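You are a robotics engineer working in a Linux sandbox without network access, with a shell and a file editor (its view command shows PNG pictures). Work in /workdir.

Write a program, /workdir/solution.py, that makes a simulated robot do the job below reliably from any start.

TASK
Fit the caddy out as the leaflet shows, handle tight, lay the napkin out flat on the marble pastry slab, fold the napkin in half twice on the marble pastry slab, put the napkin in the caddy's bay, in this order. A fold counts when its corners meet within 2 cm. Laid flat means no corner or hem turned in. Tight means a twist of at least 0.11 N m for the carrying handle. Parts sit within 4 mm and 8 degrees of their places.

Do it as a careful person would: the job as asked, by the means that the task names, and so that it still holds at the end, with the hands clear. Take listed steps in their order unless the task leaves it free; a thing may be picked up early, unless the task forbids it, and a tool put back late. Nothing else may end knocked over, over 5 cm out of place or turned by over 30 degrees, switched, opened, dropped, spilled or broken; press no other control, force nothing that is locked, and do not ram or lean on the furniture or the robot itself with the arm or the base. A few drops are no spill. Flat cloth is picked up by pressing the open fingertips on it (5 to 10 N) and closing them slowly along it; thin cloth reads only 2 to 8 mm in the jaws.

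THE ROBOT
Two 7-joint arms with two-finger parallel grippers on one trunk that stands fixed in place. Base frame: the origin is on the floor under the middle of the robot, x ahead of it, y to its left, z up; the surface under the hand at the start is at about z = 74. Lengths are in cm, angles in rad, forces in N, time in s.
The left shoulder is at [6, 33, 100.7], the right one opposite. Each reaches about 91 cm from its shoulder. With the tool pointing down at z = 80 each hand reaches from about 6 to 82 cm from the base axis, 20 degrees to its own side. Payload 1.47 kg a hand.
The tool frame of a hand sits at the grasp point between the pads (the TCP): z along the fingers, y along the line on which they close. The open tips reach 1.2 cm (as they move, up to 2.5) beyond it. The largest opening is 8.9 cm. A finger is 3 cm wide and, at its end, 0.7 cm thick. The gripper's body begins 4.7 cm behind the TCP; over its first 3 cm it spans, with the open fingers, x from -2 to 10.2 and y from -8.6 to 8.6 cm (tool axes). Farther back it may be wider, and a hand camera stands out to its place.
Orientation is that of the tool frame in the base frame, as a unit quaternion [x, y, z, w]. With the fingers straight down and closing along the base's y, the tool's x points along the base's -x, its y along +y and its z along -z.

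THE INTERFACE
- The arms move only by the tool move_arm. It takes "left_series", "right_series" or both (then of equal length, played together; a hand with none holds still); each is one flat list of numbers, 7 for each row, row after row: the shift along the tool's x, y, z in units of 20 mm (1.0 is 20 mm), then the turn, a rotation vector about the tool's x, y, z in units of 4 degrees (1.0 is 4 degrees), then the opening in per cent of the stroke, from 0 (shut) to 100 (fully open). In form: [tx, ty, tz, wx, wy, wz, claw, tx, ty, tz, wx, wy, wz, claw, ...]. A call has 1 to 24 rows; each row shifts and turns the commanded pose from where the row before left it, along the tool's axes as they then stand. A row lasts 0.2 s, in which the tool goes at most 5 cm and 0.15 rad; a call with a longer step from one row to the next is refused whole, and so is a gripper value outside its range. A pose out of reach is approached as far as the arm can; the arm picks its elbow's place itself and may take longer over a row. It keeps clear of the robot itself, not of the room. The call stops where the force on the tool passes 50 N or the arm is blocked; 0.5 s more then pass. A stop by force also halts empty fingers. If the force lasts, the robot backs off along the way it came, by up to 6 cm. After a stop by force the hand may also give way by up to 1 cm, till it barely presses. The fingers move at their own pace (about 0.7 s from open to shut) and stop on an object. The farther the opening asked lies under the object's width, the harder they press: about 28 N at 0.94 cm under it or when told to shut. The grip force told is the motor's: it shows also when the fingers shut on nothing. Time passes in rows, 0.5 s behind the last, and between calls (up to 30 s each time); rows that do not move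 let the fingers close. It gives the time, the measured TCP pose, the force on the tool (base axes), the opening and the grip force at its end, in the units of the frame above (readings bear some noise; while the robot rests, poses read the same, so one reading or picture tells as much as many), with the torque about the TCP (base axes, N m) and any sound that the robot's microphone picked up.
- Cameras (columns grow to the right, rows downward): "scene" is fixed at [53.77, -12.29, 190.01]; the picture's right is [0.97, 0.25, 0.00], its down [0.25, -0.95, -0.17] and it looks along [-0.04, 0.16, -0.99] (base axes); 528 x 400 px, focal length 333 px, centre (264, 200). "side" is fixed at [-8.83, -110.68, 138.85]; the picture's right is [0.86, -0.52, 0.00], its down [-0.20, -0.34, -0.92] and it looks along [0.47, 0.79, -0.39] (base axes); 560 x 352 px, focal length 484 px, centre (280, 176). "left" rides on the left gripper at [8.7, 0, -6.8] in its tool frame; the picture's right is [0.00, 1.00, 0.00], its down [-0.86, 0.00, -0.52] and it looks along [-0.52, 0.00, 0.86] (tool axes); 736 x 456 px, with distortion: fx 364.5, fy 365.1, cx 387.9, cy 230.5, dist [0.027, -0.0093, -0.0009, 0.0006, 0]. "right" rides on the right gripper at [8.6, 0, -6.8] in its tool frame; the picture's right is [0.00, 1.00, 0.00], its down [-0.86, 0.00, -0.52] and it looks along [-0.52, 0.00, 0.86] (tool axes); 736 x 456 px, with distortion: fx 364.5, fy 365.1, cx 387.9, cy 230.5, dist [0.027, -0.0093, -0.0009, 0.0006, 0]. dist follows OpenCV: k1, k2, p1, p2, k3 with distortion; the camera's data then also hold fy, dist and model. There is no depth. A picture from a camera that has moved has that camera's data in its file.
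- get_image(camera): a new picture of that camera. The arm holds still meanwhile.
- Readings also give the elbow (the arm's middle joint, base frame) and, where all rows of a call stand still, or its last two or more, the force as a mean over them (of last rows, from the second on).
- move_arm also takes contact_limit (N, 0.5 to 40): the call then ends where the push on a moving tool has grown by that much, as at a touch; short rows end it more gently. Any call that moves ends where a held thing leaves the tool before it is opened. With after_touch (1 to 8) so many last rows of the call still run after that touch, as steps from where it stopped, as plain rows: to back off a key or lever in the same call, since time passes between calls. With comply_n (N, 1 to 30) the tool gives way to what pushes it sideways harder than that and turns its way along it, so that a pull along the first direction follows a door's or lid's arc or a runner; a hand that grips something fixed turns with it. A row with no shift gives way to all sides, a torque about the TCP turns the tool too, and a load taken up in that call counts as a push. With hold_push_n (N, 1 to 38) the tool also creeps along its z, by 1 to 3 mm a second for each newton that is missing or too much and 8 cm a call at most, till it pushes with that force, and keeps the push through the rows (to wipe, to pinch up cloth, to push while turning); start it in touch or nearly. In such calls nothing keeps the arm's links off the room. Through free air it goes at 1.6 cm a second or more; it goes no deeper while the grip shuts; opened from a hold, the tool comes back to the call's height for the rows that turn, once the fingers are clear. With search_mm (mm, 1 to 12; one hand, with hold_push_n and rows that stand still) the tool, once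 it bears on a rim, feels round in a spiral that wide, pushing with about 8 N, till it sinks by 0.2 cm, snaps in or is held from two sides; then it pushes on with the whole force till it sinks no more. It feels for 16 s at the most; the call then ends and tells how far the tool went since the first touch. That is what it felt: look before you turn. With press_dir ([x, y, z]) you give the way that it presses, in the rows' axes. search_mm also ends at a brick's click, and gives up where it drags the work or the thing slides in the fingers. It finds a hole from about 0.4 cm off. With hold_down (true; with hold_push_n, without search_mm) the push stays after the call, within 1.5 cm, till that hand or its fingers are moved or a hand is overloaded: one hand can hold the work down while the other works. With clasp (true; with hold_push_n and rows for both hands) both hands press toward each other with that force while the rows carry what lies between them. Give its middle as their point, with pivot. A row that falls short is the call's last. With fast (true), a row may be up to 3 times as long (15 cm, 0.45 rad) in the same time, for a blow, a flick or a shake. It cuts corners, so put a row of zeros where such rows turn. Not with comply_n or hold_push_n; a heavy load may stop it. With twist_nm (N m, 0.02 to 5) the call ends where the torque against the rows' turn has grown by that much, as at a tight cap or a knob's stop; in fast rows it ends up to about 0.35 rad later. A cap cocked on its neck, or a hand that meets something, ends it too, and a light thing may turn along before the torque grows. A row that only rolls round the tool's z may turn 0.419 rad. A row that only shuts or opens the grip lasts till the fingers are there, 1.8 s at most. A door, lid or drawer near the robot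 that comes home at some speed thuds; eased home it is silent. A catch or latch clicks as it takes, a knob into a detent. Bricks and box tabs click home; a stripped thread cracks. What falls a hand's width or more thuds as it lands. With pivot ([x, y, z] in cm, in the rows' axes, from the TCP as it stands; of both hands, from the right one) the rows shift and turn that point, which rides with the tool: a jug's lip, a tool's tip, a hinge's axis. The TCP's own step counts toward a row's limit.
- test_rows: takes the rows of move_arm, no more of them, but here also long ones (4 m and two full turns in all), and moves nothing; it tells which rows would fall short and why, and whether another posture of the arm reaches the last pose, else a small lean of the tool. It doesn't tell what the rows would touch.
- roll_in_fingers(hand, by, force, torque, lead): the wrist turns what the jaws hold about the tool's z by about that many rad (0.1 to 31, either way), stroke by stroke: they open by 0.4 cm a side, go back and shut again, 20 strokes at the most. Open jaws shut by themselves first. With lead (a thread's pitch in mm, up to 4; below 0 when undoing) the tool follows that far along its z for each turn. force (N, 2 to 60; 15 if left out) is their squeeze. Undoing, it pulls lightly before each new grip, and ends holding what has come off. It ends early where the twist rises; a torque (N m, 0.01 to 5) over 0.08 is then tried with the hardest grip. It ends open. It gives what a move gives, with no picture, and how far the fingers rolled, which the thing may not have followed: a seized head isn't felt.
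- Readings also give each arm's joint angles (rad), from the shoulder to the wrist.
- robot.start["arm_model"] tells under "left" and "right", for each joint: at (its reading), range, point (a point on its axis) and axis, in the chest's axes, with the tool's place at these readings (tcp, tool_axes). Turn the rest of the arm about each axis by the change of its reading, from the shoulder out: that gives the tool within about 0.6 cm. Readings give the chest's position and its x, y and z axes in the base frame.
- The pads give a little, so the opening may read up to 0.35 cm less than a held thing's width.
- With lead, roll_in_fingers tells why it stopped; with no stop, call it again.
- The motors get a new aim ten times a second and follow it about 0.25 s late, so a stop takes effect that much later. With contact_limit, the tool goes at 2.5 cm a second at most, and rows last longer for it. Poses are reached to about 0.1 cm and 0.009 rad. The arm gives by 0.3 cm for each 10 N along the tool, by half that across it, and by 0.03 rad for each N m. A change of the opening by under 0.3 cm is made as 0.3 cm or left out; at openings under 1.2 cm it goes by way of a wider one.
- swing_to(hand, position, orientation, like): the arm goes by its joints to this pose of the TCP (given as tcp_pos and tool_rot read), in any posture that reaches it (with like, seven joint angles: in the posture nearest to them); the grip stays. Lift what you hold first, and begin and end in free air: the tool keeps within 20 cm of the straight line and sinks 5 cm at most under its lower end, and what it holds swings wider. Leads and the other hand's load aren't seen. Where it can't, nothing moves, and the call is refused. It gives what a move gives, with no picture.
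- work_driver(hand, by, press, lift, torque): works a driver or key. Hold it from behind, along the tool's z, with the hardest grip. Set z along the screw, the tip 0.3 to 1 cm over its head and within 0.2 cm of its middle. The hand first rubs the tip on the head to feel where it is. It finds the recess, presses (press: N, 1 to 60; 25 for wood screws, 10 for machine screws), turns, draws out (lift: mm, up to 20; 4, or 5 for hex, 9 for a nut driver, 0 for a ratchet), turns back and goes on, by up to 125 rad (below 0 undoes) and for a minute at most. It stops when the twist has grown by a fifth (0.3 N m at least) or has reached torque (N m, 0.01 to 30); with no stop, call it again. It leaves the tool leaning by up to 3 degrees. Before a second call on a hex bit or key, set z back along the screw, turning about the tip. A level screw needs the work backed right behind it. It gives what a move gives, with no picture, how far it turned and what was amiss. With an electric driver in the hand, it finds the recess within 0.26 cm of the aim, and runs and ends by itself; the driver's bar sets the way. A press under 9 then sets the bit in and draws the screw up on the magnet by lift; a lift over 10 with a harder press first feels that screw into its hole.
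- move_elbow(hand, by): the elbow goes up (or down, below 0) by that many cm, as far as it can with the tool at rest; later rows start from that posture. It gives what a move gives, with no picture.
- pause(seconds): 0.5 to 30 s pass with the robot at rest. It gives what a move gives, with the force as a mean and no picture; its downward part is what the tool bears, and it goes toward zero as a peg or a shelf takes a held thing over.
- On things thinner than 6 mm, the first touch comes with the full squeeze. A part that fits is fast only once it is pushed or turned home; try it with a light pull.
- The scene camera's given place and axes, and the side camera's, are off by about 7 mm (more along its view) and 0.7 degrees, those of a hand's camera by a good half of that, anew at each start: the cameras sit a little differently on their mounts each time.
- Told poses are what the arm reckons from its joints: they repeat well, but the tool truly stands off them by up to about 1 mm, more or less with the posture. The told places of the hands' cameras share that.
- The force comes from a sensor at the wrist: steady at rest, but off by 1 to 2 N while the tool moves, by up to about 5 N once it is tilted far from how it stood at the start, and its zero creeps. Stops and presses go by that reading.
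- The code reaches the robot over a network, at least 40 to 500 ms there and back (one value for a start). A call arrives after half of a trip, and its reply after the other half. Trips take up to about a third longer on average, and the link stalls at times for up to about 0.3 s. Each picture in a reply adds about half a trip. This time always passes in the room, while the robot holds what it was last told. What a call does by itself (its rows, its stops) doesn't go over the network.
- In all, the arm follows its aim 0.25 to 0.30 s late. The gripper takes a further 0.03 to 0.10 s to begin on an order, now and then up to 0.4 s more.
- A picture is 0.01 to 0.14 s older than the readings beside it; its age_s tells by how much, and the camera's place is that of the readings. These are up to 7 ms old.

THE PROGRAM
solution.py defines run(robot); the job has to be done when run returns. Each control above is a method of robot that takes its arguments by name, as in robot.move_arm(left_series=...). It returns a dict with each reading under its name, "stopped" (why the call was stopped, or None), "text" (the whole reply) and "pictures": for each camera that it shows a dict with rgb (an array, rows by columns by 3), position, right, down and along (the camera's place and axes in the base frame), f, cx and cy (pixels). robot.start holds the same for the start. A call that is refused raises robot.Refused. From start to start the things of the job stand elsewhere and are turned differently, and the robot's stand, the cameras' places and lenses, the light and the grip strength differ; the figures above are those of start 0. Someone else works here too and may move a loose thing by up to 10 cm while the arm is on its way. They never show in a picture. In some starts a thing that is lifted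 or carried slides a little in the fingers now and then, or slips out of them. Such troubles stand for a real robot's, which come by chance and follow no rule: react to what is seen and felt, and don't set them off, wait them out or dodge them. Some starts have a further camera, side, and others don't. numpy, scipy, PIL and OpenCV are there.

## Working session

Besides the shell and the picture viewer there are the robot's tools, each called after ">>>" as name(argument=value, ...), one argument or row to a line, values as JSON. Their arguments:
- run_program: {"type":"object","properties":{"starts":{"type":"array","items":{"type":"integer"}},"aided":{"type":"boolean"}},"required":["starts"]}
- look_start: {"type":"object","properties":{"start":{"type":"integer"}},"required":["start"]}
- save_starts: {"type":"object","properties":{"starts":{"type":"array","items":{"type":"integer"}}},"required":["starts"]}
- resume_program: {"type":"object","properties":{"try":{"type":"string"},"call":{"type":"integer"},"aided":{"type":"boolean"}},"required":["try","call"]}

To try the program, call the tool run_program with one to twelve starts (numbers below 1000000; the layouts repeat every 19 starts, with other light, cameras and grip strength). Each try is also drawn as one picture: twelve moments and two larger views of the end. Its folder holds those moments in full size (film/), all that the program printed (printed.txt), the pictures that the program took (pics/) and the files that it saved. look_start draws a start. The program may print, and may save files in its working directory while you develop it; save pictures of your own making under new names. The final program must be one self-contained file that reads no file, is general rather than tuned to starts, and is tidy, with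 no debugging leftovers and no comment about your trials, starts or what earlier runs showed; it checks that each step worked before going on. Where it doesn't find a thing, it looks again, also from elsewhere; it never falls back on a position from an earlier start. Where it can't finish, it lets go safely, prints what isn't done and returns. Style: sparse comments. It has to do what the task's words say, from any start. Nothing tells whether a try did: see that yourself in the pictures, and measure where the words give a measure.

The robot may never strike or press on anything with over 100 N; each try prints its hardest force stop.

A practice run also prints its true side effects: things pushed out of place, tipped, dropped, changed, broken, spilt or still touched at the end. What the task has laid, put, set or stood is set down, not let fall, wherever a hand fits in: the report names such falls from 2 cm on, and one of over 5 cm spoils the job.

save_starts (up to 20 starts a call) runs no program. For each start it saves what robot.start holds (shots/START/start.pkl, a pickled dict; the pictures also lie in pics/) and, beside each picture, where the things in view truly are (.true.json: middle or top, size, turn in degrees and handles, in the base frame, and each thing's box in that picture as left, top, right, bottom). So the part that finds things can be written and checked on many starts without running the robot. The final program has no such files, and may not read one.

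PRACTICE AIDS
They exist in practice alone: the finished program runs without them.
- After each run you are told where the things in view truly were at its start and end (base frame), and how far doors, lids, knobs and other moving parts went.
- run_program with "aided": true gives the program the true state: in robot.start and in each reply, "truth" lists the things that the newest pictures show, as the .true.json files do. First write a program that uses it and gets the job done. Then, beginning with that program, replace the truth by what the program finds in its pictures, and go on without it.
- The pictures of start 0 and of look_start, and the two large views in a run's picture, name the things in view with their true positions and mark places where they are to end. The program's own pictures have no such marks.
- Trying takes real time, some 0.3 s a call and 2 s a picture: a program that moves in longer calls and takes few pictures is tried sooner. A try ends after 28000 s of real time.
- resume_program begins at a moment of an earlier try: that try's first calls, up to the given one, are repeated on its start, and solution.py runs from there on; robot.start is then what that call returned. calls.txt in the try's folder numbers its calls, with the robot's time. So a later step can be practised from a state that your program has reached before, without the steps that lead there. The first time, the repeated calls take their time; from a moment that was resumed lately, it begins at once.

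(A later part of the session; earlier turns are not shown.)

```bash
cd /workdir && cat src/cloth_see.py; cat src/cloth_do.py; cat src/exp4.py
```

```text
# ---------------------------------------------------------------- seeing the napkin

SIDE = 33.0
PITCH = SIDE / 8
STRIPE = 0.75
CHECK = PITCH - STRIPE


def disc(radius):
    size = 2 * int(round(radius)) + 1
    return cv2.getStructuringElement(cv2.MORPH_ELLIPSE, (size, size))


class Hem:
    """A straight stretch of the napkin's own edge, with the cloth on its left."""

    def __init__(self, start, end):
        self.ends, self.length, self.way = np.array([start, end]), norm(end - start), unit(end - start)
        self.inward = across(self.way)
        self.checks, self.corner = [], [0.0, 0.0]


class Cloth:
    """The napkin as a picture from above shows it: outline, whole checks and hems."""

    def __init__(self, view, centre, z, hidden=None):
        self.grid = grid = Grid(centre, 42, 0.125, z)
        self.rgb = view.sample(view.rgb, grid.points)
        self.seen = view.sees(grid.points)
        if hidden is not None:
            self.seen &= ~hidden(view, grid)
        self.tone = greenness(self.rgb)
        sure = self.seen & (self.tone > 0.25)
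        if sure.sum() * grid.step ** 2 < 30:
            raise Failed("the napkin is not in view")
        green = (self.seen & (self.tone > 0.33 * np.median(self.tone[sure]))).astype(np.uint8)
        green = cv2.morphologyEx(green, cv2.MORPH_OPEN, disc(1))
        labels, _ = ndimage.label(cv2.morphologyEx(green, cv2.MORPH_CLOSE, disc(1.1 / grid.step)))
        self.mask = ndimage.binary_fill_holes(labels == 1 + np.argmax(np.bincount(labels.ravel())[1:]))
        self.green = (green > 0) & self.mask
        self.area = self.mask.sum() * grid.step ** 2
        self.centre = grid.xy[self.mask].mean(0)
        self.whole = bool(self.seen[ndimage.binary_dilation(self.mask, iterations=4)].all())
        contour = max(cv2.findContours(self.mask.astype(np.uint8), cv2.RETR_EXTERNAL,
                                       cv2.CHAIN_APPROX_NONE)[0], key=len)
        self.outline = grid.place(contour[:, 0, ::-1])
        if cv2.contourArea(self.outline.astype(np.float32), oriented=True) < 0:
            self.outline = self.outline[::-1]
        self.checks = self._whole_checks()
        self.hems = self._hems()

    def covers(self, xy):
        return self.grid.read(self.mask, xy) > 0.5

    def _whole_checks(self):
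        checks = []
        labels, _ = ndimage.label(self.green)
        for index, box in enumerate(ndimage.find_objects(labels), 1):
            xy = self.grid.xy[box][labels[box] == index]
            area = len(xy) * self.grid.step ** 2
            if not 0.72 * CHECK ** 2 < area < 1.3 * CHECK ** 2:
                continue
            centre = xy.mean(0)
            angle = (np.angle(np.sum(((xy - centre) @ [1, 1j]) ** 4)) + np.pi) / 4
            local = (xy - centre) @ np.array([ray(angle), across(ray(angle))]).T
            sides = np.ptp(local, axis=0)
            if area > 0.86 * sides.prod() and np.all(abs(sides - CHECK) < 0.65):
                checks.append((centre, angle))
        return checks

    def _hems(self):
        hems = []
        probe = np.array([(out, side) for out in (1.0, 1.8, 2.6) for side in (-1.1, 0, 1.1)])
        for (centre, angle), quarter in itertools.product(self.checks, range(4)):
            out = ray(angle + quarter * np.pi / 2)
            edge = centre + out * CHECK / 2
            beyond = edge + probe @ np.array([out, across(out)])
            if self.covers(beyond).any() or self.grid.read(self.seen, beyond).min() < 0.5:
                continue
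            found = Hem(*self._follow(edge, across(out)))
            if abs(found.way @ out) > 0.13 or abs((edge - found.ends[0]) @ found.inward) > 0.5:
                continue
            for hem in hems:
                if np.linalg.norm(hem.ends - found.ends, axis=1).max() < 2.5:
                    break
            else:
                hems.append(hem := found)
            hem.checks.append(centre)
        for hem, other, end in itertools.product(hems, hems, (0, 1)):
            if abs(other.way @ hem.way) < 0.25 and norm(other.ends[1 - end] - hem.ends[end]) < 2.6:
                reach = (other.ends[0] - hem.ends[0]) @ other.inward / (hem.way @ other.inward)
                gap = np.linalg.norm(self.outline - hem.ends[0] - reach * hem.way, axis=1).min()
                hem.corner[end] = 1.0 if gap < 0.55 else 0.5
        return [hem for hem in hems if len(hem.checks) > 1 or any(hem.corner)]

    def tips(self):
        """Jutting points of the outline as (likeness to a true corner, place, way out), best first."""
        steps = np.linalg.norm(np.diff(self.outline, axis=0, append=self.outline[:1]), axis=1)
        run = np.cumsum(steps) - steps

        def outline_at(offset):
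            return np.stack([np.interp(run + offset, run, xy, period=steps.sum()) for xy in self.outline.T], -1)

        arms = [(outline_at(5.0 * side) - outline_at(0.5 * side)) @ [1, 1j] for side in (-1, 1)]
        bend = np.angle(-arms[1] / arms[0])
        slope = np.gradient(cv2.GaussianBlur(self.tone, (0, 0), 1.0))
        slope = (slope[0] + 1j * slope[1]) * ndimage.binary_erosion(self.mask, iterations=6)
        weave = slope ** 4 / (abs(slope) ** 2 + 1e-9)
        tips = []
        for i in np.flatnonzero((bend > 0.6) & (bend == ndimage.maximum_filter1d(bend, 41, mode="wrap"))):
            out = np.angle(-sum(arm[i] / abs(arm[i]) for arm in arms))
            near = np.linalg.norm(self.grid.xy - self.outline[i], axis=-1) < 8.0
            grain = weave[near].sum() / (abs(weave[near]).sum() + 1e-9)
            square = np.mean([np.real(grain * np.conj(arm[i] / abs(arm[i])) ** 4) for arm in arms])
            tips.append((square - 0.6 * abs(bend[i] - np.pi / 2), self.outline[i], ray(out)))
        return sorted(tips, key=lambda tip: -tip[0])

    def _follow(self, point, way):
        """The ends of the straight run of the outline through a point."""
        count = len(self.outline)
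        middle = int(np.argmin(np.linalg.norm(self.outline - point, axis=1)))
        ring = np.roll(self.outline, count // 2 - middle, axis=0)
        for tolerance in (0.7, 0.9, 1.0):
            off = np.flatnonzero(abs((ring - point) @ across(way)) > tolerance)
            first = off[off < count // 2].max(initial=-1) + 1
            run = ring[first:off[off > count // 2].min(initial=count)]
            along = (run - point) @ way
            core = run[(along > along.min() + 0.8) & (along < along.max() - 0.8)]
            if len(core) > 20:
                point, fitted = core.mean(0), np.linalg.svd(core - core.mean(0), full_matrices=False)[2][0]
                way = fitted * np.sign(fitted @ way)
        along, off = (run - point) @ way, (run - point) @ across(way)
        ends = []
        for limit, sign in ((along.min(), 1), (along.max(), -1)):
            near = abs(along - limit - 2.0 * sign) < 1.0
            ends.append(point + limit * way + (np.median(off[near]) if near.any() else 0) * across(way))
        return ends
# ---------------------------------------------------------------- handling the napkin

PINCH = 45.0
GATHER = PINCH / 100 * STROKE / 2
FINGER = 1.5


def along_ridge(hand, tips, heading):
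    return [(lean, heading) for lean in np.linspace(-0.36, 0.36, 7)]


class Lay:
    """A way to take the napkin up and draw it out again.

    Places are given in the frame of the hold: from the middle between the fingers, x the way of the draw.
    """

    def __init__(self, frame, span, outline, follow, margin):
        self.frame, self.outline, self.follow, self.margin = frame, np.array(outline, float), follow, margin
        self.points = np.array([(0, span / 2), (0, -span / 2)] if span else [(0, 0)], float)
        self.ridge = np.pi / 2 if span else 0.0
        self.length = -self.outline[:, 0].min()
        self.hang = np.linalg.norm(self.outline[:, None] - self.points, axis=-1).min(1).max()
        self.run = self.hang + 5.0


def frame_at(centre, angle):
    return Rect(centre, angle, (0, 0))


class Napkin:
    def __init__(self, rig, room, slab):
        self.rig, self.room, self.slab = rig, room, slab
        self.centre = slab.centre

    def look(self):
        rig = self.rig
        for spot in (self.centre, self.slab.centre, self.slab.centre + (0, 25), self.slab.centre + (15, 0)):
            for _ in range(2):
                rig.move([{hand: (at(rig.pose(hand)[0], max(rig.pose(hand)[0][2], rig.table + 16)), None, 100)
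                           for hand in HANDS},
                          {"right": rig.camera_over("right", spot - (2, 0), 47), "left": rest_pose(rig, "left")}])
                try:
                    cloth = Cloth(rig.look("right"), spot, rig.table + 0.2)
                except Failed:
                    break
                spot = self.centre = cloth.centre
                if cloth.whole:
                    return cloth
        raise Failed("the napkin could not be found")

    def leaning(self, hand, tips, heading):
        outward = self.rig.outward(hand, tips)
        return along_ridge(hand, tips, heading) + [(lean, outward) for lean in (0.2, 0.4, 0.6, 0.8, 1.0, 1.2)]

    def grips(self, lay, hold, frame, height):
        """Fingertips, heading and wrist angle of each hand when the hold stands at `frame`."""
        grips = {}
        for hand, (point, side) in hold.items():
            before, tips = lay.frame.world(point), at(frame.world(point), self.rig.table + height)
            start = lay.frame.angle + lay.ridge + side
            spin = wrap(frame.angle - lay.frame.angle)
            outward = self.rig.outward(hand, before)
            wrist = wrap(start - outward) + spin - wrap(self.rig.outward(hand, tips) - outward)
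            grips[hand] = tips, start + spin, wrist
        return grips

    def holds(self, lay):
        """The ways to share out the pinches among the hands, best first."""
        holds = []
        for hands in itertools.permutations(HANDS, len(lay.points)):
            for sides in itertools.product((0, np.pi), repeat=len(hands)):
                hold = dict(zip(hands, zip(lay.points, sides)))
                holds.append((self.room.postures(self.grips(lay, hold, lay.frame, 0), along_ridge)[0], hold))
        return sorted(holds, key=lambda hold: -hold[0])

    def ease(self, left, right):
        """How well the hands can take hold at two places, and then draw toward the robot."""
        rig = self.rig
        lay = Lay(frame_at((left + right) / 2, bearing(left - right) - np.pi / 2), norm(left - right), [(0, 0)], [], 0)
        holds = [dict(zip(HANDS, zip(lay.points, sides))) for sides in ((0, np.pi), (np.pi, np.pi), (0, 0))]
        spin = abs(wrap(lay.frame.angle - np.mean([rig.outward(hand, left) for hand in HANDS])))
        return max(self.room.postures(self.grips(lay, hold, lay.frame, 0), along_ridge)[0]
                   for hold in holds) - 3 * max(spin - 0.9, 0) ** 2

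    def plan(self, lay):
        """The hold and the place to draw to that leave most room, also for the step after."""
        holds = [(score, hold) for score, hold in self.holds(lay) if score > 0]
        middle = (lay.outline.min(0) + lay.outline.max(0)) / 2
        rim = np.concatenate([lay.outline, (lay.outline + np.roll(lay.outline, 1, 0)) / 2])
        swept = np.concatenate([rim, rim - (lay.run - lay.length, 0)])
        goals = []
        for angle, x, y in itertools.product(np.radians(np.arange(0, 360, 15)), *[np.arange(-12, 13, 3)] * 2):
            spin = abs(wrap(angle - lay.frame.angle))
            goal = frame_at(self.slab.centre + (x, y) - frame_at((0, 0), angle).world(middle), angle)
            margin = self.slab.margin(goal.world(lay.outline)).min() - lay.margin
            if holds and margin > 0 and (spin < 2.2 or len(lay.points) == 1):
                free = self.room.distance(np.insert(goal.world(swept), 2, self.rig.table, 1)).min() - 1.5
                far = norm(goal.world(middle) - self.rig.shoulder["left"][:2])
                if free > 0:
                    goals.append((0.3 * min(margin, free, 2.0) - 0.2 * spin - 0.02 * far, goal))
        goals = sorted(goals, key=lambda goal: -goal[0])[:400]
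        goals = [(merit + max([self.ease(*goal.world(ends)) for ends in lay.follow] or [AMPLE]), goal)
                 for merit, goal in goals]
        best = (-np.inf,)
        for merit, goal in sorted(goals, key=lambda goal: -goal[0]):
            if merit + 2 * AMPLE < best[0]:
                break
            start = frame_at(goal.world((-lay.run, 0)), goal.angle)
            for score, hold in holds:
                for frame, height, leans in ((goal, 0, along_ridge), (start, lay.hang + 2, self.leaning)):
                    if score > 0 and merit + 2 * score > best[0]:
                        score = min(score, self.room.postures(self.grips(lay, hold, frame, height), leans)[0])
                if score > 0 and merit + 2 * score > best[0]:
                    best = merit + 2 * score, lay, hold, goal
        return best

    def station(self, lay, hold, frame, height, leans=None, grip=None):
        grips = self.grips(lay, hold, frame, height)
        axes = self.room.postures(grips, leans or self.leaning)[1]
        return {hand: (grips[hand][0] - TIP * axes[hand][:, 2], axes[hand], grip) for hand in hold}

    def glide(self, lay, hold, first, last, path):
        """Stations along (frame, height, share), the leans passing by that share from one station's to another's."""
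        stations = []
        for frame, height, share in path:
            station = {}
            for hand, (tips, heading, _) in self.grips(lay, hold, frame, height).items():
                axes = turn((1 - share) * split(first[hand][1])[0] + share * split(last[hand][1])[0]) @ tool(heading)
                station[hand] = tips - TIP * axes[:, 2], axes
            stations.append(station)
        return stations

    def pinch(self, station):
        rig = self.rig

        def raised(by):
            return {hand: (position + by * UP, axes, PINCH) for hand, (position, axes, _) in station.items()}

        idle = {hand: rest_pose(rig, hand) for hand in HANDS if hand not in station}
        rig.move([raised(15) | idle, raised(3)])
        rig.move([raised(0.4)], step=1.0, contact_limit=4)
        rig.play({hand: [[0] * 6 + [PINCH]] * 4 for hand in station}, hold_push_n=7)
        rig.play({hand: [[0] * 6 + [grip] for grip in (*np.linspace(PINCH, 0, 7), 0, 0)] for hand in station},
                 hold_push_n=7)
        rig.grip.update(dict.fromkeys(station, 0.0))
        log(rig, 'pinch', *[x for hand in station for x in (hand, rig.pose(hand)[0] - station[hand][0], rig.width(hand), rig.force(hand))])

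    def holding(self, hold):
        return all(self.rig.width(hand) > 0.08 for hand in hold)

    def draw(self, lay, hold, goal):
        """Pinches the napkin, lifts it and draws it out on the slab."""
        rig = self.rig
        taken = self.station(lay, hold, lay.frame, 0, along_ridge)
        self.pinch(taken)
        if not self.holding(hold):
            return False
        start = frame_at(goal.world((-lay.run, 0)), goal.angle)
        top = lay.hang + 2
        hung, laid = self.station(lay, hold, start, top), self.station(lay, hold, goal, 0, along_ridge)
        spin, shift = wrap(goal.angle - lay.frame.angle), start.centre - lay.frame.centre
        rise = [(frame_at(lay.frame.centre + t * shift, lay.frame.angle + max(0, 1.5 * t - 0.5) * spin),
                 top * min(1, 1.6 * t), t) for t in np.linspace(0, 1, 13)[1:]]
        rig.move(self.glide(lay, hold, taken, hung, rise))
        rig.call("pause", seconds=1.0)
        log(rig, 'hang', [rig.width(h) for h in hold], [norm(rig.pose(h)[0] - hung[h][0]) for h in hold])
        if not self.holding(hold):
            return False
        slope = [(lay.run, top), (lay.run - 9, top - 4.5), (3.0, 1.5), (0, 0.8)]
        runs = np.linspace(lay.run, 0, math.ceil(lay.run / 2) + 1)[1:]
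        heights = np.interp(runs, *np.array(slope[::-1]).T)
        rig.move(self.glide(lay, hold, hung, laid, [(frame_at(goal.world((-run, 0)), goal.angle), height,
                                                     1 - run / lay.run) for run, height in zip(runs, heights)]))
        log(rig, 'laid', [rig.width(h) for h in hold], [norm(rig.pose(h)[0] - laid[h][0]) for h in hold])
        self.centre = goal.world(lay.outline.mean(0))
        self.release(lay, hold, goal, laid)
        return True

    def by_hem(self, hem):
        span = min(hem.length, SIDE) - 2 * FINGER
        frame = frame_at(hem.ends.mean(0) + (GATHER - 0.3) * hem.inward, bearing(-hem.inward))
        side = 1 if hem.corner[1] > hem.corner[0] else -1
        near = side * (span / 2 + FINGER)
        far, front, back = near - side * SIDE, GATHER, GATHER - SIDE
        outline = [(front, near), (front, far), (back, far), (back, near)]
        if hem.length > SIDE - 3:
            middle, reach = (front + back) / 2, SIDE / 2 - FINGER
            follow = [[(middle, reach), (middle, -reach)], [(middle + reach, 0), (middle - reach, 0)]]
            return Lay(frame, span, outline, follow + [ends[::-1] for ends in follow], 2.0)
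        beside = [(front - FINGER, near - side * GATHER), (back + FINGER, near - side * GATHER)]
        return Lay(frame, span, outline, [beside[::side]], -1.0)

    def by_tip(self, place, out):
        end = 2.5 - SIDE * math.sqrt(2)
        outline = [(2.5, 0), (end + 13, 13), (end, 0), (end + 13, -13)]
        follow = [[(end + 12, 9.5), (end + 2.5, 0)], [(end + 2.5, 0), (end + 12, -9.5)]]
        return Lay(frame_at(place - 2.0 * out, bearing(out)), 0, outline, follow, -3)

    def by_middle(self, shape, quarter):
        """Taking a flat shape up along its middle line, so that it is drawn out folded in half."""
        frame = frame_at(shape.centre, shape.angle + quarter * np.pi / 2)
        length, width = np.roll(shape.size, quarter) / 2
        front, back = GATHER, GATHER - length
        outline = [(front, width), (front, -width), (back, -width), (back, width)]
        ends = [(front - FINGER, 0), (back + FINGER, 0)]
        return Lay(frame, 2 * (width - FINGER), outline, [ends, ends[::-1]] if width > 10 else [], 2.0)

    def choose(self, options):
        """The best of the (worth, lay) options that can be done, as (lay, hold, goal)."""
        best = (-np.inf,)
        for worth, lay in sorted(options, key=lambda option: -option[0]):
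            if worth + 3 * AMPLE - 1 > best[0]:
                merit, *plan = self.plan(lay)
                best = max(best, (merit + worth, *plan), key=lambda choice: choice[0])
        return best[1:]

    def ways_to_spread(self, cloth):
        for hem in cloth.hems:
            if hem.length > 14:
                yield 0.5 * hem.length + 5 * sum(hem.corner), self.by_hem(hem)
            for end in (0, 1):
                if hem.corner[end]:
                    yield 4 + hem.corner[end], self.by_tip(hem.ends[end], unit((2 * end - 1) * hem.way - hem.inward))
        for likeness, place, out in cloth.tips():
            yield 3 * likeness + 0.3 * (norm(place - cloth.centre) - 20), self.by_tip(place, out)

    def let_go(self):
        rig = self.rig
        if any(rig.grip[hand] < 5 for hand in HANDS):
            rig.move([{hand: (at(rig.pose(hand)[0], rig.table + 5),) for hand in HANDS if rig.grip[hand] < 5}])
        rig.move([{hand: (None, None, PINCH) for hand in HANDS} | {"rows": 3}])
import random
def release(self, lay, hold, goal, laid):
    rig = self.rig; out = at(ray(goal.angle), 0)
    kind = random.choice('ABCD') if len(hold) == 2 else 'B'
    P = lambda d, z, g: {h: (laid[h][0] + d * out + z * UP, laid[h][1], g) for h in hold}
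    if kind == 'A':      # press, open while moving outward
        rig.move([P(0, 0.1, 0)]); 
        rig.play(rig.rows([P(GATHER * t, 0, PINCH * t) for t in np.linspace(0, 1, 7)[1:]]), hold_push_n=3)
        rig.move([P(GATHER, 6, PINCH)], step=2)
    elif kind == 'B':    # just open and lift
        rig.move([P(0, 0.4, 0), P(0, 0.4, PINCH) | {'rows': 3}, P(0, 6, PINCH)], step=2)
    elif kind == 'C':    # press, open in place, wider
        rig.move([P(0, 0.1, 0)]); 
        rig.play(rig.rows([P(0, 0, 60 * t) for t in np.linspace(0, 1, 7)[1:]]), hold_push_n=3)
        rig.move([P(0, 6, 60)], step=2)
    elif kind == 'D':    # open a little higher up while moving on
        rig.move([P(0, 2.0, 0), P(0, 2.0, 25) | {'rows': 3}, P(1.5, 6, 25)], step=2)
    log(rig, 'release', kind)
Napkin.release = release

def setup(robot):
    rig = Rig(robot)
    for o in robot.start['truth']: TRUTH[o['name']] = o
    slab = survey(rig); log(rig, 'survey', slab.centre, rig.table, fit_mounts.info, rig.mount['left'] * 10, rig.mount['right'] * 10)
    rig.go('right', rig.camera_over('right', slab.centre + (22, 28), 42, 0.5, 0.75)); rig.look('right')
    room = Room(rig)
    for name, top in (('table caddy', 87.0), ('caddy leaflet', 100.5)):
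        T = TRUTH.get(name, dict(centre=slab.centre + (27, 35), yaw=-90, size=(42, 19.3))); r = Rect(T['centre'], np.radians(T['yaw']), T['size'][:2])
        if name == 'caddy leaflet':
            for k in range(3): room.boxes[k] = Rect(r.world((0, (k - 1) * 6.43)), r.angle, (42, 6.43)), 74 + (k + 1) * 8.85
        if name == 'table caddy':
            room.boxes['caddy'] = r, 76.8; room.boxes['parts'] = Rect(r.world((0, 11.3)), r.angle, (24, 4.5)), 86.5
    return rig, room, slab

def run(robot):
    rig, room, slab = setup(robot)
    nap = Napkin(rig, room, slab)
    for k in range(6):
        cloth = nap.look(); n = TRUTH['napkin']
        log(rig, 'LOOK', NPIC[0], 'open', n['lies_open'], 'checks', len(cloth.checks), 'hems', [(round(h.length), h.corner) for h in cloth.hems])
        if k == 5: break
        t = time.process_time()
        plan = nap.choose(nap.ways_to_spread(cloth))
        if not plan: log(rig, 'no plan'); break
        lay, hold, goal = plan
        log(rig, ' lay', len(lay.points), lay.frame.centre, round(np.degrees(lay.frame.angle)), lay.points[0], list(hold), [s for p, s in hold.values()], goal.centre - slab.centre, round(np.degrees(goal.angle)), time.process_time() - t)
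        if not nap.draw(*plan): nap.let_go()
```

```bash
cd /workdir && cat q0.py lv.py mont.py tr.py; cat runs/009_start41/log.txt | cut -c1-260 | head -60
```

```text
from lv import *
import re,os
ns=lib('core','survey','room','parts_see'); globals().update(ns)
NAMES={'handle':'carrying handle','lid':'mustard pot lid'}
S8=[0,1,2,4,6,7,9,10,14,15,16,18]
def events(run='008',starts=S8):
    for s in starts:
        d=f'runs/{run}_start{s}'
        for l in open(d+'/log.txt'):
            m=re.match(r'\[\S+\] (close|held|seated|found) (\d+) ([a-z ]+?) \[',l)
            if m: yield s,m[1],m[3],f'{d}/view_{int(m[2]):03d}_left.pkl'
def true_place(v,n):
    o=v.truth.get(NAMES.get(n,n))
    if o is None: return None,None
    return Place(np.array(o['centre'])-UP*SHAPES[n].height/2),o
def crop(v,c,R,k):
    c=np.round(c).astype(int)
    im=cv2.copyMakeBorder(v.rgb,400,400,400,400,0)[max(0,c[1]+400-R):c[1]+400+R,max(0,c[0]+400-R):c[0]+400+R]
    if im.shape[:2]!=(2*R,2*R): im=np.zeros((2*R,2*R,3),np.uint8)
    return cv2.resize(im,None,fx=k,fy=k,interpolation=cv2.INTER_CUBIC),c-R
def rings(v,p,rs,im,k,off,col=(255,0,255),n=40):
    e=np.array(sideways(p.axis,v.origin-p.foot))
    for z,r in rs:
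        for a in np.linspace(0,6.28,n):
            q=(v.project(p.along(z)+r*ray(a)@e)-off+0.5)*k-0.5; cv2.circle(im,(int(round(q[0])),int(round(q[1]))),0,col,-1)
import sys,pickle,glob,cv2,numpy as np
sys.path.insert(0,'/workdir/src')
from mont import mont
def load(f,ns,mount=None):
    d=pickle.load(open(f,'rb')); p=d['picture']; p['rgb']=cv2.imdecode(p['rgb'],1)
    m=d['mount'] if mount is None else mount; v=ns['View'](p,*d['args'],mount=m[:6] if d['args'] and m is not None else None,white=d.get('white')); v.truth={o['name']:o for o in d['truth'] or []}; v.time=d['time']; v.file=f; v.table=d['table']
    return v
def lib(*names):
    ns={}
    for n in names: exec(compile(open(f'/workdir/src/{n}.py').read(),n,'exec'),ns)
    return ns
def top(im): return np.ascontiguousarray(im[::-1,::-1,::-1] if im.ndim==3 else im[::-1,::-1])
def draw_cloth(c,v=None,crop=26,tips=True):
    im=c.rgb.copy(); im[~c.seen]//=2; g=c.grid
    P=lambda xy:tuple(int(round(t)) for t in g.cell(xy)[::-1])
    for p in c.outline: im[P(p)[1],P(p)[0]]=(255,255,0)
    for ce,a in c.checks: cv2.circle(im,P(ce),3,(255,255,255),-1)
    for h in c.hems: cv2.line(im,P(h.ends[0]),P(h.ends[1]),(255,0,255),2); cv2.circle(im,P(h.ends[0]),5,(0,0,255),[1,2,-1][int(2*h.corner[0])]); cv2.circle(im,P(h.ends[1]),5,(0,0,255),[1,2,-1][int(2*h.corner[1])])
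    if v is not None and 'napkin' in v.truth:
        for q in v.truth['napkin']['own_corners']: cv2.circle(im,P(v.on_plane(v.project(q),g.z)),3,(255,0,0),-1)
    x,y=P(c.centre); n=int(crop/g.step); im=cv2.copyMakeBorder(im,n,n,n,n,0)[y:y+2*n,x:x+2*n]
    im=top(im)
    if tips:
        for sc,p,o in c.tips()[:3]:
            q=P(p); q=(n-(q[0]-x),n-(q[1]-y)); cv2.putText(im,'%.1f'%sc,q,0,0.5,(255,0,0),2); cv2.circle(im,q,2,(255,0,0),-1)
    return im
import sys,cv2,numpy as np
def mont(ims,cols,out,labels=None,scale=1):
    h=max(i.shape[0] for i in ims); w=max(i.shape[1] for i in ims)
    rows=(len(ims)+cols-1)//cols
    M=np.zeros((rows*h,cols*w,3),np.uint8)
    for k,i in enumerate(ims):
        if i.ndim==2: i=cv2.cvtColor(i,cv2.COLOR_GRAY2BGR)
        r,c=divmod(k,cols); M[r*h:r*h+i.shape[0],c*w:c*w+i.shape[1]]=i
        if labels: cv2.putText(M,str(labels[k]),(c*w+4,r*h+18),0,0.6,(0,255,255),2)
    if scale!=1: M=cv2.resize(M,None,fx=scale,fy=scale,interpolation=cv2.INTER_AREA if scale<1 else cv2.INTER_CUBIC)
    cv2.imwrite(out,M)
if __name__=='__main__':
    out=sys.argv[1]; cols=int(sys.argv[2]); sc=float(sys.argv[3]); fs=sys.argv[4:]
    mont([cv2.imread(f) for f in fs],cols,out,[f.split('/')[-1][:-4] if len(fs)>1 else '' for f in fs],sc)
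import json,pickle,glob,numpy as np
def truth(i):
    d={}
    for f in sorted(glob.glob(f'shots/{i}/pics/*.true.json')):
        for o in json.load(open(f))['things']: d.setdefault(o['name'],o)
    return d
def start(i): return pickle.load(open(f'shots/{i}/start.pkl','rb'))
[45/79] survey [54.59, -29.5] 0.0 74.01 leaf [[84.4, 3.33], -2.57] 0.4300000071525574 {'left': [-0.05, 0.2, 0.93, -0.0, 0.01, 0.01], 'right': [-0.31, 0.52, 0.32, 0.0, -0.0, -0.01]} {'left': [258.5199890136719, 250.22000122070312, 227.41000366210938], 'right': 
[45/79] caddy [0.83, 0.93] [[44.5, 7.3], 186.92] {'centre': [44.6, 7.5, 75.9], 'yaw': -173.0, 'tilt': 0, 'foot_top_z': [75.0, 76.8]}
[58/98] found 12 handle [57.39, 33.7, 75.72] 0.91 0.85 ERR [[0.09, 0.01, -0.08], 0]
[58/98] found 12 salt shaker [35.95, 26.49, 75.0] 0.71 0.7 ERR [[0.05, -0.21, 0.0], 0]
[58/98] found 12 pepper shaker [37.39, 34.75, 74.82] 0.78 0.71 ERR [[-0.01, -0.15, -0.18], 0]
[58/98] found 12 toothpick holder [43.53, 26.61, 75.12] 0.74 0.71 ERR [[0.13, -0.18, 0.12], 0]
[58/98] found 12 mustard pot [46.7, 35.35, 75.0] 0.67 0.66 ERR [[0.1, -0.25, 0.0], 0]
[58/99] found 12 lid [51.54, 27.18, 75.09] 0.78 0.84 ERR [[0.14, -0.22, 0.14], 0]
[58/99]  grasp 7.21 [57.39, 33.71, 86.29] [[0.0, -0.0, 0.0], -0.35] 4.4
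[64/105] close 13 handle [-0.13, 0.14, 0.01] [-0.0, 0.0, 1.0] 0.84 0.83 ERR [[-0.04, 0.15, 0.02], 0]
[68/111]  shut 2.56 [-0.26, 0.04, 0.57] [0.01, 0.0, 0.02]
[68/111]  setting 7.23 [46.43, -3.86, 86.51] [[0.0, 0.0, -0.0], -1.14]
[73/119] held 14 handle [-0.02, -0.02, 0.01] 0.68 0.51 ERR [[0.09, 0.19, -0.04], 0] SLID [0.12, 0.01, 0.1] 0.1 0.73 2.56
[73/119]  caddy [-0.03, 0.29] 0.4 0.86
[77/125]  lowered [0.02, -0.07, 0.26] [0.0, 0.3, 1.0]
[81/132]  caddy [-0.01, 0.07] 0.02 0.88
[81/132] seated 15 handle [-0.05, 0.1, 0.26] 0.01 0.77 0.57 ERR [[-0.0, 0.14, -0.03], 0] GOAL [[0.07, 0.05, -0.29], 0]
[81/132] HALT the handle is not tight
[92/145] caddy [0.9, 0.89] [[44.53, 7.38], 187.26] {'centre': [44.6, 7.5, 75.9], 'yaw': -173.0, 'tilt': 0, 'foot_top_z': [75.0, 76.8]}
[103/162] studied 20 handle [33.15, 2.4, 75.31] [0.15, -0.98, 0.1] 0.35 0.5 ERR [[-12.45, 0.79, -5.76], 0]
[103/162]  grasp -0.16 [33.83, -7.32, 77.67] [[0.85, -0.24, 0.0], -1.15] 4.4
[109/169] close 21 handle [-0.04, 0.42, 0.05] [0.14, -0.99, 0.09] 0.39 0.18 ERR [[-12.54, 1.19, -5.79], 0]
[109/169] HALT the handle is not where it was
[120/184] caddy [0.91, 0.89] [[44.55, 7.39], 187.27] {'centre': [44.6, 7.5, 75.9], 'yaw': -173.0, 'tilt': 0, 'foot_top_z': [75.0, 76.8]}
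[132/201] studied 26 handle [46.18, -7.31, 76.98] [0.0, 0.0, 1.0] 0.39 0.49 ERR [[-0.22, -3.71, 0.68], 0]
[132/202]  grasp 8.29 [46.18, -7.31, 87.46] [[-0.0, 0.0, 0.0], -0.78] 4.4
[137/207] close 27 handle [0.51, 0.23, -0.0] [0.0, 0.0, 1.0] 0.29 0.29 ERR [[0.29, -3.48, 0.68], 0]
[137/207] HALT the handle is not where it was
[147/221] caddy [0.91, 0.89] [[44.53, 7.39], 187.26] {'centre': [44.6, 7.5, 75.9], 'yaw': -173.0, 'tilt': 0, 'foot_top_z': [75.0, 76.8]}
[159/238] studied 32 handle [32.95, 2.24, 74.91] [0.17, -0.97, 0.14] 0.33 0.49 ERR [[-12.54, 0.68, -5.93], 0]
[159/238]  grasp -0.06 [33.6, -7.41, 77.54] [[0.87, -0.34, 0.0], -1.02] 4.4
[165/245] close 33 handle [0.11, -0.36, -0.11] [0.17, -0.97, 0.17] 0.4 0.25 ERR [[-12.44, 0.33, -5.93], 0]
[165/245] HALT the handle is not where it was
[176/257] caddy [0.91, 0.88] [[44.52, 7.38], 187.24] {'centre': [44.6, 7.5, 75.9], 'yaw': -173.0, 'tilt': 0, 'foot_top_z': [75.0, 76.8]}
[188/272] studied 38 handle [46.08, -7.32, 76.88] [0.0, -0.0, 1.0] 0.31 0.45 ERR [[-0.32, -3.72, 0.58], 0]
[188/272]  grasp 8.19 [46.08, -7.32, 87.36] [[0.0, 0.0, -0.0], -0.87] 4.4
[193/277] close 39 handle [0.47, 0.05, -0.01] [0.0, -0.0, 1.0] 0.32 0.3 ERR [[0.15, -3.66, 0.57], 0]
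[193/277] HALT the handle is not where it was
[203/291] caddy [0.91, 0.89] [[44.52, 7.38], 187.26] {'centre': [44.6, 7.5, 75.9], 'yaw': -173.0, 'tilt': 0, 'foot_top_z': [75.0, 76.8]}
[215/309] studied 44 handle [32.92, 2.29, 75.54] [0.18, -0.98, 0.08] 0.34 0.5 ERR [[-12.53, 0.69, -5.63], 0]
[215/309]  grasp -0.42 [34.49, -7.57, 77.63] [[0.95, 0.06, -0.0], 1.85] 4.4
[215/309] Traceback (most recent call last):
  File "solution.py", line 1341, in run
    fitter.fit_out()
    ~~~~~~~~~~~~~~^^
  File "solution.py", line 1295, in fit_out
    self.fit(name)
    ~~~~~~~~^^^^^^
  File "solution.py", line 1276, in fit
    place = self.take(name)
  File "solution.py", line 1120, in take
    (position, axes), opening = self.grasp(name, before)
                                ~~~~~~~~~~^^^^^^^^^^^^^^
  File "solution.py", line 1113, in grasp
    raise Failed(f"there is no room to take the {name}")
<run_path>.Failed: there is no room to take the handle
```

```bash
cd /workdir && for s in 37 169 62; do echo "== $s"; grep -v '^  File\|^    ' runs/009_start$s/log.txt | cut -c1-230 | tail -22; done
```

```text
== 37
[204/295]  shut 2.81 [-0.08, -0.18, 0.33] [0.04, 0.0, 0.05]
[204/295]  setting 1.22 [59.92, 13.94, 80.81] [[-0.01, -0.01, 0.0], -1.31]
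[212/310] held 26 toothpick holder [-0.04, 0.1, 0.0] 0.7 0.44 ERR [[-0.11, 0.08, -0.02], 1] SLID [-0.06, 0.13, 0.1] 0.1 0.76 2.75
[212/310]  caddy [-0.24, 0.18] 0.0 0.91
[217/317]  lowered [-0.03, 0.03, 0.0] [-0.1, -0.2, 0.3]
[220/323]  caddy [0.09, -0.01] -0.13 0.97
[220/323] seated 27 toothpick holder [0.04, -0.14, 0.16] 0.01 0.84 0.57 ERR [[0.03, -0.02, 0.16], 0] GOAL [[-0.03, 0.12, -0.01], 0]
[220/323]  grasp 1.75 [65.58, 35.69, 78.67] [[0.0, 0.39, -0.0], -1.22] 6.2
[225/329] close 28 mustard pot [-0.36, 0.35, 0.23] [0.45, -0.02, 0.89] 0.7 0.55 ERR [[-0.03, 0.11, 0.05], 28]
[230/334]  shut 4.36 [-0.4, -0.17, 1.66] [0.11, 0.06, 0.2]
[230/334]  setting 0.99 [59.74, 8.68, 80.07] [[0.0, -0.01, 0.0], -1.62]
[231/337]   ! left hand out of reach, approached as far as the arm can: row 3 (row 3: the arm is stretched; short by 3.8 cm and 0.0 rad)
[231/337] HALT a pose is out of reach
[240/352]   ! left hand out of reach, approached as far as the arm can: row 2 (row 2: joint 4 at its end (1 is at the shoulder); short by 0.6 cm and 0.035 rad)
[240/352] Traceback (most recent call last):
<run_path>.Halted: a pose is out of reach

During handling of the above exception, another exception occurred:

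Traceback (most recent call last):
<run_path>.Halted: a pose is out of reach

== 169
[69/89] found 12 salt shaker [25.51, 41.74, 74.94] 0.84 0.84 ERR [[-0.29, -0.06, -0.06], 0]
[69/89] found 12 pepper shaker [26.55, 47.38, 74.86] 0.74 0.78 ERR [[-0.25, -0.12, -0.14], 0]
[69/89] found 12 toothpick holder [48.48, 41.08, 75.14] 0.75 0.62 ERR [[-0.22, -0.02, 0.14], 0]
[69/90]  hint [48.48, 41.08, 75.14] [0.0, 0.0, 1.0] 0.75 0.62 ERR [[-0.22, -0.02, 0.14], 0]
[69/90] found 12 mustard pot [41.27, 50.71, 74.83] 0.62 0.65 ERR [[-0.23, -0.09, -0.17], 0]
[69/91]  hint [41.68, 50.69, 74.87] [-0.09, 0.0, 1.0] 0.65 0.69 ERR [[-0.0, -0.1, -0.14], 0]
[69/91] found 12 lid [33.79, 40.98, 75.05] 0.85 0.8 ERR [[-0.21, -0.02, 0.1], 0]
[90/118] studied 15 handle [60.99, 19.25, 76.73] [0.42, -0.21, 0.89] 0.38 0.59 ERR [[14.89, -30.15, 0.32], 0]
[108/140] studied 18 toothpick holder [48.54, 41.13, 75.04] [0.0, -0.0, 1.0] 0.72 0.7 ERR [[-0.16, 0.03, 0.04], 0]
[122/158] studied 21 mustard pot [41.28, 50.66, 75.07] [0.0, -0.0, 1.0] 0.77 0.77 ERR [[-0.22, -0.14, 0.07], 0]
[122/158]  grasp 0.36 [64.6, 15.98, 85.68] [[0.7, 0.13, -0.0], -2.18] 4.4
[134/171] close 22 handle [0.32, -0.49, 0.07] [0.42, -0.2, 0.88] 0.37 0.32 ERR [[15.24, -30.62, 0.38], 0]
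[134/171] HALT the handle is not where it was
[140/178]   ! left hand out of reach, approached as far as the arm can: row 3 (row 3: joint 4 at its end (1 is at the shoulder); short by 2.9 cm and 0.0 rad)
[140/178] Traceback (most recent call last):
<run_path>.Halted: the handle is not where it was

During handling of the above exception, another exception occurred:

Traceback (most recent call last):
<run_path>.Halted: a pose is out of reach

== 62
[23/45]   ! left hand out of reach, approached as far as the arm can: row 18 (row 18: the arm is stretched; short by 1.4 cm and 0.017 rad)
[23/45] Traceback (most recent call last):
<run_path>.Halted: a pose is out of reach
```

```bash
cd /workdir && cat fake.py t5.py | head -90; grep -v '^  File\|^    ' runs/009_start25/log.txt | cut -c1-230 | head -50
```

```text
"""Kinematics-only stand-in for the robot, to catch plain bugs; pictures come from a callback."""
import numpy as np, pickle
from scipy.spatial.transform import Rotation as R
class Fake:
    class Refused(Exception): pass
    def __init__(s,start):
        s.start=start; s.st={k:v for k,v in start.items() if k!='pictures'}; s.t=0
    def out(s): return dict(s.st,stopped=None,text='',time_s=s.t)
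    def move_arm(s,**k):
        for h in ('left','right'):
            if h+'_series' in k:
                rows=np.reshape(k[h+'_series'],(-1,7)); assert 1<=len(rows)<=24
                p=np.array(s.st[h+'_tcp_pos'],float); r=R.from_quat(s.st[h+'_tool_rot'])
                for w in rows:
                    assert np.linalg.norm(w[:3])*2<=5 and np.radians(np.linalg.norm(w[3:6])*4)<=0.15,w
                    p=p+r.apply(w[:3]*2); r=r*R.from_rotvec(np.radians(w[3:6]*4))
                s.st[h+'_tcp_pos']=p; s.st[h+'_tool_rot']=r.as_quat(); s.st[h+'_gripper_width']=max(rows[-1,6]*0.089,getattr(s,'thick',0.2))
                x=r.as_matrix()[:,0]; sh=np.array([6,33 if h=='left' else -33]); a=np.arctan2(x[1],x[0])-np.arctan2(p[1]-sh[1],p[0]-sh[0])
                s.st[h+'_joint angles']=[0]*6+[(a+np.pi)%(2*np.pi)-np.pi]
        s.t+=0.2*len(rows)+0.8; return s.out()
    def pause(s,seconds): s.t+=seconds; return s.out()
    def roll_in_fingers(s,**k): return dict(s.out(),text='tight')
    def get_image(s,camera): return dict(pictures={camera:s.start['pictures'][camera]})
import sys,os,time; from tr import *; from fake import Fake
src=open('solution.py').read(); os.chdir('/tmp'); ns={}; exec(compile(src,'solution.py','exec'),ns); globals().update(ns); os.chdir('/workdir')
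TN={'handle':'carrying handle','lid':'mustard pot lid'}
for i in map(int,sys.argv[1:]):
    T=truth(i); rob=Fake(start(i)); rig=Rig(rob); room=Room(rig); ns['LOG']=open(os.devnull,'w'); slab=Rect(T['marble pastry slab']['top'],0,SLAB)
    L=T.get('caddy leaflet')
    if L:
        for level in range(1,5): room.add(f"leaflet {level}", Rect(L['centre'], np.radians(L['yaw']+90), (LEAFLET[0] * (1.25 - level / 4), LEAFLET[1])), 74+ LEAFLET_HEIGHT * level / 4, 0.3)
    rig.move([{h:rig.parked(h) for h in HANDS}])
    f=Fitter.__new__(Fitter); f.rig,f.room,f.slab,f.hand,f.places,f.seated=rig,room,slab,'left',{},set(); c=T['table caddy']; f.note_caddy(Rect(c['centre'],np.radians(c['yaw']),CADDY),76.8)
    for n,sh in SHAPES.items():
        o=T.get(TN.get(n,n))
        if o is None: continue
        t=np.radians(o['tilt']); ax=np.array([0,np.sin(t),np.cos(t)]); f.note(n,Place(np.array(o['centre'])-ax*sh.height/2,ax))
    out=[]; t0=time.time()
    for n in list(f.places):
        p=f.places[n]
        try: pose,op=f.grasp(n,p)
        except Failed as e: out.append(str(e)); continue
        f.reach((pose[0]+6*UP,pose[1]),grip=percent(op)); rig.go('left',pose); held=f.held(p); _,m,q=f.setting(n,held,f.seat(n).foot,f.top)
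        tr=[]; _go=rig.go; rig.go=lambda h,*w,**k:(tr.extend(w),_go(h,*w,**k))[1]
        f.carry(n,held,(q[0]+3.7*UP,q[1])); rig.go=_go; rig.go('left',q); f.seated.add(n); f.note(n,f.seat(n)); rig.go('left',(q[0]+6*UP,))
        out.append('%s l%.0f h%.0f o%.1f>h%.0f m%.1f up%.0f'%(n[:3],np.degrees(norm(split(pose[1])[0])),np.degrees(split(pose[1])[1]),op-GRASPS[n][1],np.degrees(split(q[1])[1]),m,tr[0][0][2]-pose[0][2]))
    print(i,' | '.join(out),'t%.0f cpu%.1f'%(rob.t,time.time()-t0))
[46/81] survey [42.25, -19.46] 0.0 74.02 leaf [[70.37, 18.84], -3.44] 0.5299999713897705 {'left': [0.17, -0.02, 0.46, -0.0, -0.0, -0.0], 'right': [-0.18, -0.1, 0.35, -0.0, 0.0, 0.0]} {'left': [232.6199951171875, 222.9499969482422,
[46/81] caddy [0.82, 0.93] [[39.52, 20.48], -86.0] {'centre': [39.5, 20.5, 75.9], 'yaw': -86.0, 'tilt': 0, 'foot_top_z': [75.0, 76.8]}
[59/99] found 12 handle [48.29, 45.72, 75.78] 0.96 0.82 ERR [[0.09, -0.18, -0.02], 0]
[59/99] found 12 salt shaker [25.74, 37.99, 74.93] 0.87 0.92 ERR [[0.04, -0.11, -0.07], 0]
[59/99] found 12 pepper shaker [12.88, 33.75, 72.87] 0.15 0.28 ERR [[-13.72, -18.65, 0.47], 90]
[59/100]  hint [27.08, 48.4, 75.93] [-0.12, 0.98, -0.13] 0.56 0.47 ERR [[0.09, -0.75, -0.21], 90]
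[59/101] found 12 toothpick holder [34.77, 38.09, 75.14] 0.66 0.72 ERR [[0.07, -0.11, 0.14], 0]
[59/101] found 12 mustard pot [38.32, 46.19, 74.85] 0.6 0.68 ERR [[0.12, -0.11, -0.15], 0]
[59/102]  hint [38.64, 45.96, 74.89] [-0.07, 0.05, 1.0] 0.68 0.72 ERR [[0.29, -0.24, -0.12], 0]
[59/102] found 12 lid [49.2, 37.86, 74.99] 0.82 0.86 ERR [[0.0, -0.24, 0.04], 0]
[77/125] studied 15 pepper shaker [34.38, 38.02, 74.53] [0.0, 0.0, 1.0] 0.41 0.36 ERR [[7.78, -14.38, 2.13], 90]
[93/147] studied 18 mustard pot [38.29, 46.18, 75.01] [-0.0, -0.0, 1.0] 0.74 0.78 ERR [[0.09, -0.12, 0.01], 0]
[93/147]  grasp 6.92 [48.29, 45.72, 86.3] [[0.0, -0.0, 0.0], 0.17] 4.4
[99/155] close 19 handle [-0.05, 0.08, 0.0] [-0.0, 0.0, 1.0] 0.94 0.82 ERR [[0.04, -0.09, 0.02], 0]
[104/161]  shut 2.6 [-0.04, 0.17, 0.31] [-0.07, -0.04, -0.07]
[104/161]  setting 4.09 [50.67, 21.83, 86.43] [[0.0, 0.0, -0.0], -0.35]
[108/170] held 20 handle [-0.06, 0.0, 0.02] 0.42 0.44 ERR [[-0.03, -0.09, -0.03], 1] SLID [-0.04, -0.07, -0.05] 0.03 0.56 2.6
[108/170]  caddy [-0.08, -0.02] -0.17 0.88
[114/177]  lowered [0.05, -0.04, 0.25] [-0.3, -0.2, 0.4]
[176/261] roll [50.66, 21.62, 86.41] 3.84 None 18.33
[197/283]   ! stopped: the twist at the wrist rose to the torque asked for
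[197/283] roll [50.71, 21.64, 86.41] 3.8 the twist at the wrist rose to the torque asked for 0.19
[201/289]  caddy [-0.04, -0.06] -0.13 0.93
[201/289] seated 21 handle [-0.08, -0.09, -0.07] 0.01 0.65 0.48 ERR [[-0.16, -0.11, -0.06], 0] GOAL [[-0.11, -0.06, 0.02], 0]
[201/290]  grasp 2.09 [26.19, 38.16, 80.41] [[-0.07, 0.19, 0.0], 0.35] 5.2
[206/297] close 22 salt shaker [0.02, -0.02, 0.02] [0.0, 0.0, 1.0] 0.92 0.88 ERR [[0.06, -0.13, 0.04], 0]
[211/303]  shut 3.35 [-0.06, 0.34, 0.52] [0.01, -0.01, -0.0]
[211/303]  setting 1.63 [50.52, 31.36, 81.01] [[-0.09, 0.18, 0.0], 0.48]
[216/311] held 23 salt shaker [0.11, 0.11, 0.16] 0.61 0.55 ERR [[0.1, -0.07, 0.22], 1] SLID [0.04, 0.1, 0.26] 0.02 0.86 3.35
[216/311]  caddy [0.04, -0.06] 0.03 0.96
[219/318]  lowered [0.02, -0.01, 1.19] [0.4, 0.0, -0.5]
[222/322]  pressed {} [0.04, -0.03, 0.16] [0.46, -0.03, 0.5]
[226/328]  caddy [-0.04, 0.04] -0.02 0.88
[226/328] seated 24 salt shaker [0.0, -0.02, 0.11] 0.01 0.89 0.77 ERR [[0.14, -0.1, 0.13], 0] GOAL [[0.12, -0.1, 0.02], 0]
[239/348] found 27 pepper shaker [49.84, 31.64, 73.19] 0.31 0.33 ERR [[23.24, -20.76, 0.79], 90]
[239/349]  hint [27.04, 48.7, 76.79] [-0.06, 0.99, -0.15] 0.54 0.46 ERR [[0.23, -0.45, 0.59], 90]
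[255/372] studied 30 pepper shaker [34.43, 37.97, 74.26] [0.0, -0.0, 1.0] 0.46 0.37 ERR [[7.83, -14.43, 1.86], 90]
[272/393] found 33 pepper shaker [50.06, 31.04, 75.5] 0.75 0.55 ERR [[23.46, -21.36, 3.1], 90]
[272/394]  hint [50.06, 31.04, 75.5] [-0.0, -0.0, 1.0] 0.75 0.55 ERR [[23.46, -21.36, 3.1], 90]
[285/413] studied 36 pepper shaker [50.02, 31.02, 75.59] [0.0, 0.0, 1.0] 0.8 0.63 ERR [[23.42, -21.38, 3.19], 90]
[285/413]  grasp 0.88 [50.02, 31.02, 81.06] [[0.0, -0.0, 0.0], 0.7] 5.2
[291/419] close 37 pepper shaker [0.33, -0.22, -0.0] [0.0, -0.0, 1.0] 0.35 0.18 ERR [[23.75, -21.6, 3.22], 90]
[291/419] HALT the pepper shaker is not where it was
[305/436] caddy [0.84, 0.89] [[39.5, 20.31], -86.25] {'centre': [39.5, 20.5, 75.9], 'yaw': -86.0, 'tilt': 0, 'foot_top_z': [75.0, 76.8]}
[317/453] studied 42 pepper shaker [50.01, 31.02, 75.58] [0.0, 0.0, 1.0] 0.8 0.62 ERR [[23.41, -21.38, 3.18], 90]
[317/453]  grasp 0.87 [50.01, 31.02, 81.06] [[0.0, -0.0, 0.0], 0.7] 5.2
[323/460] close 43 pepper shaker [0.27, -0.36, 0.0] [0.0, -0.0, 1.0] 0.31 0.13 ERR [[23.69, -21.73, 3.22], 90]
[323/460] HALT the pepper shaker is not where it was
[337/479] caddy [0.85, 0.9] [[39.47, 20.33], -86.27] {'centre': [39.5, 20.5, 75.9], 'yaw': -86.0, 'tilt': 0, 'foot_top_z': [75.0, 76.8]}
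[349/500] studied 48 pepper shaker [50.03, 31.03, 75.62] [0.0, 0.0, 1.0] 0.81 0.62 ERR [[23.43, -21.37, 3.22], 90]
```

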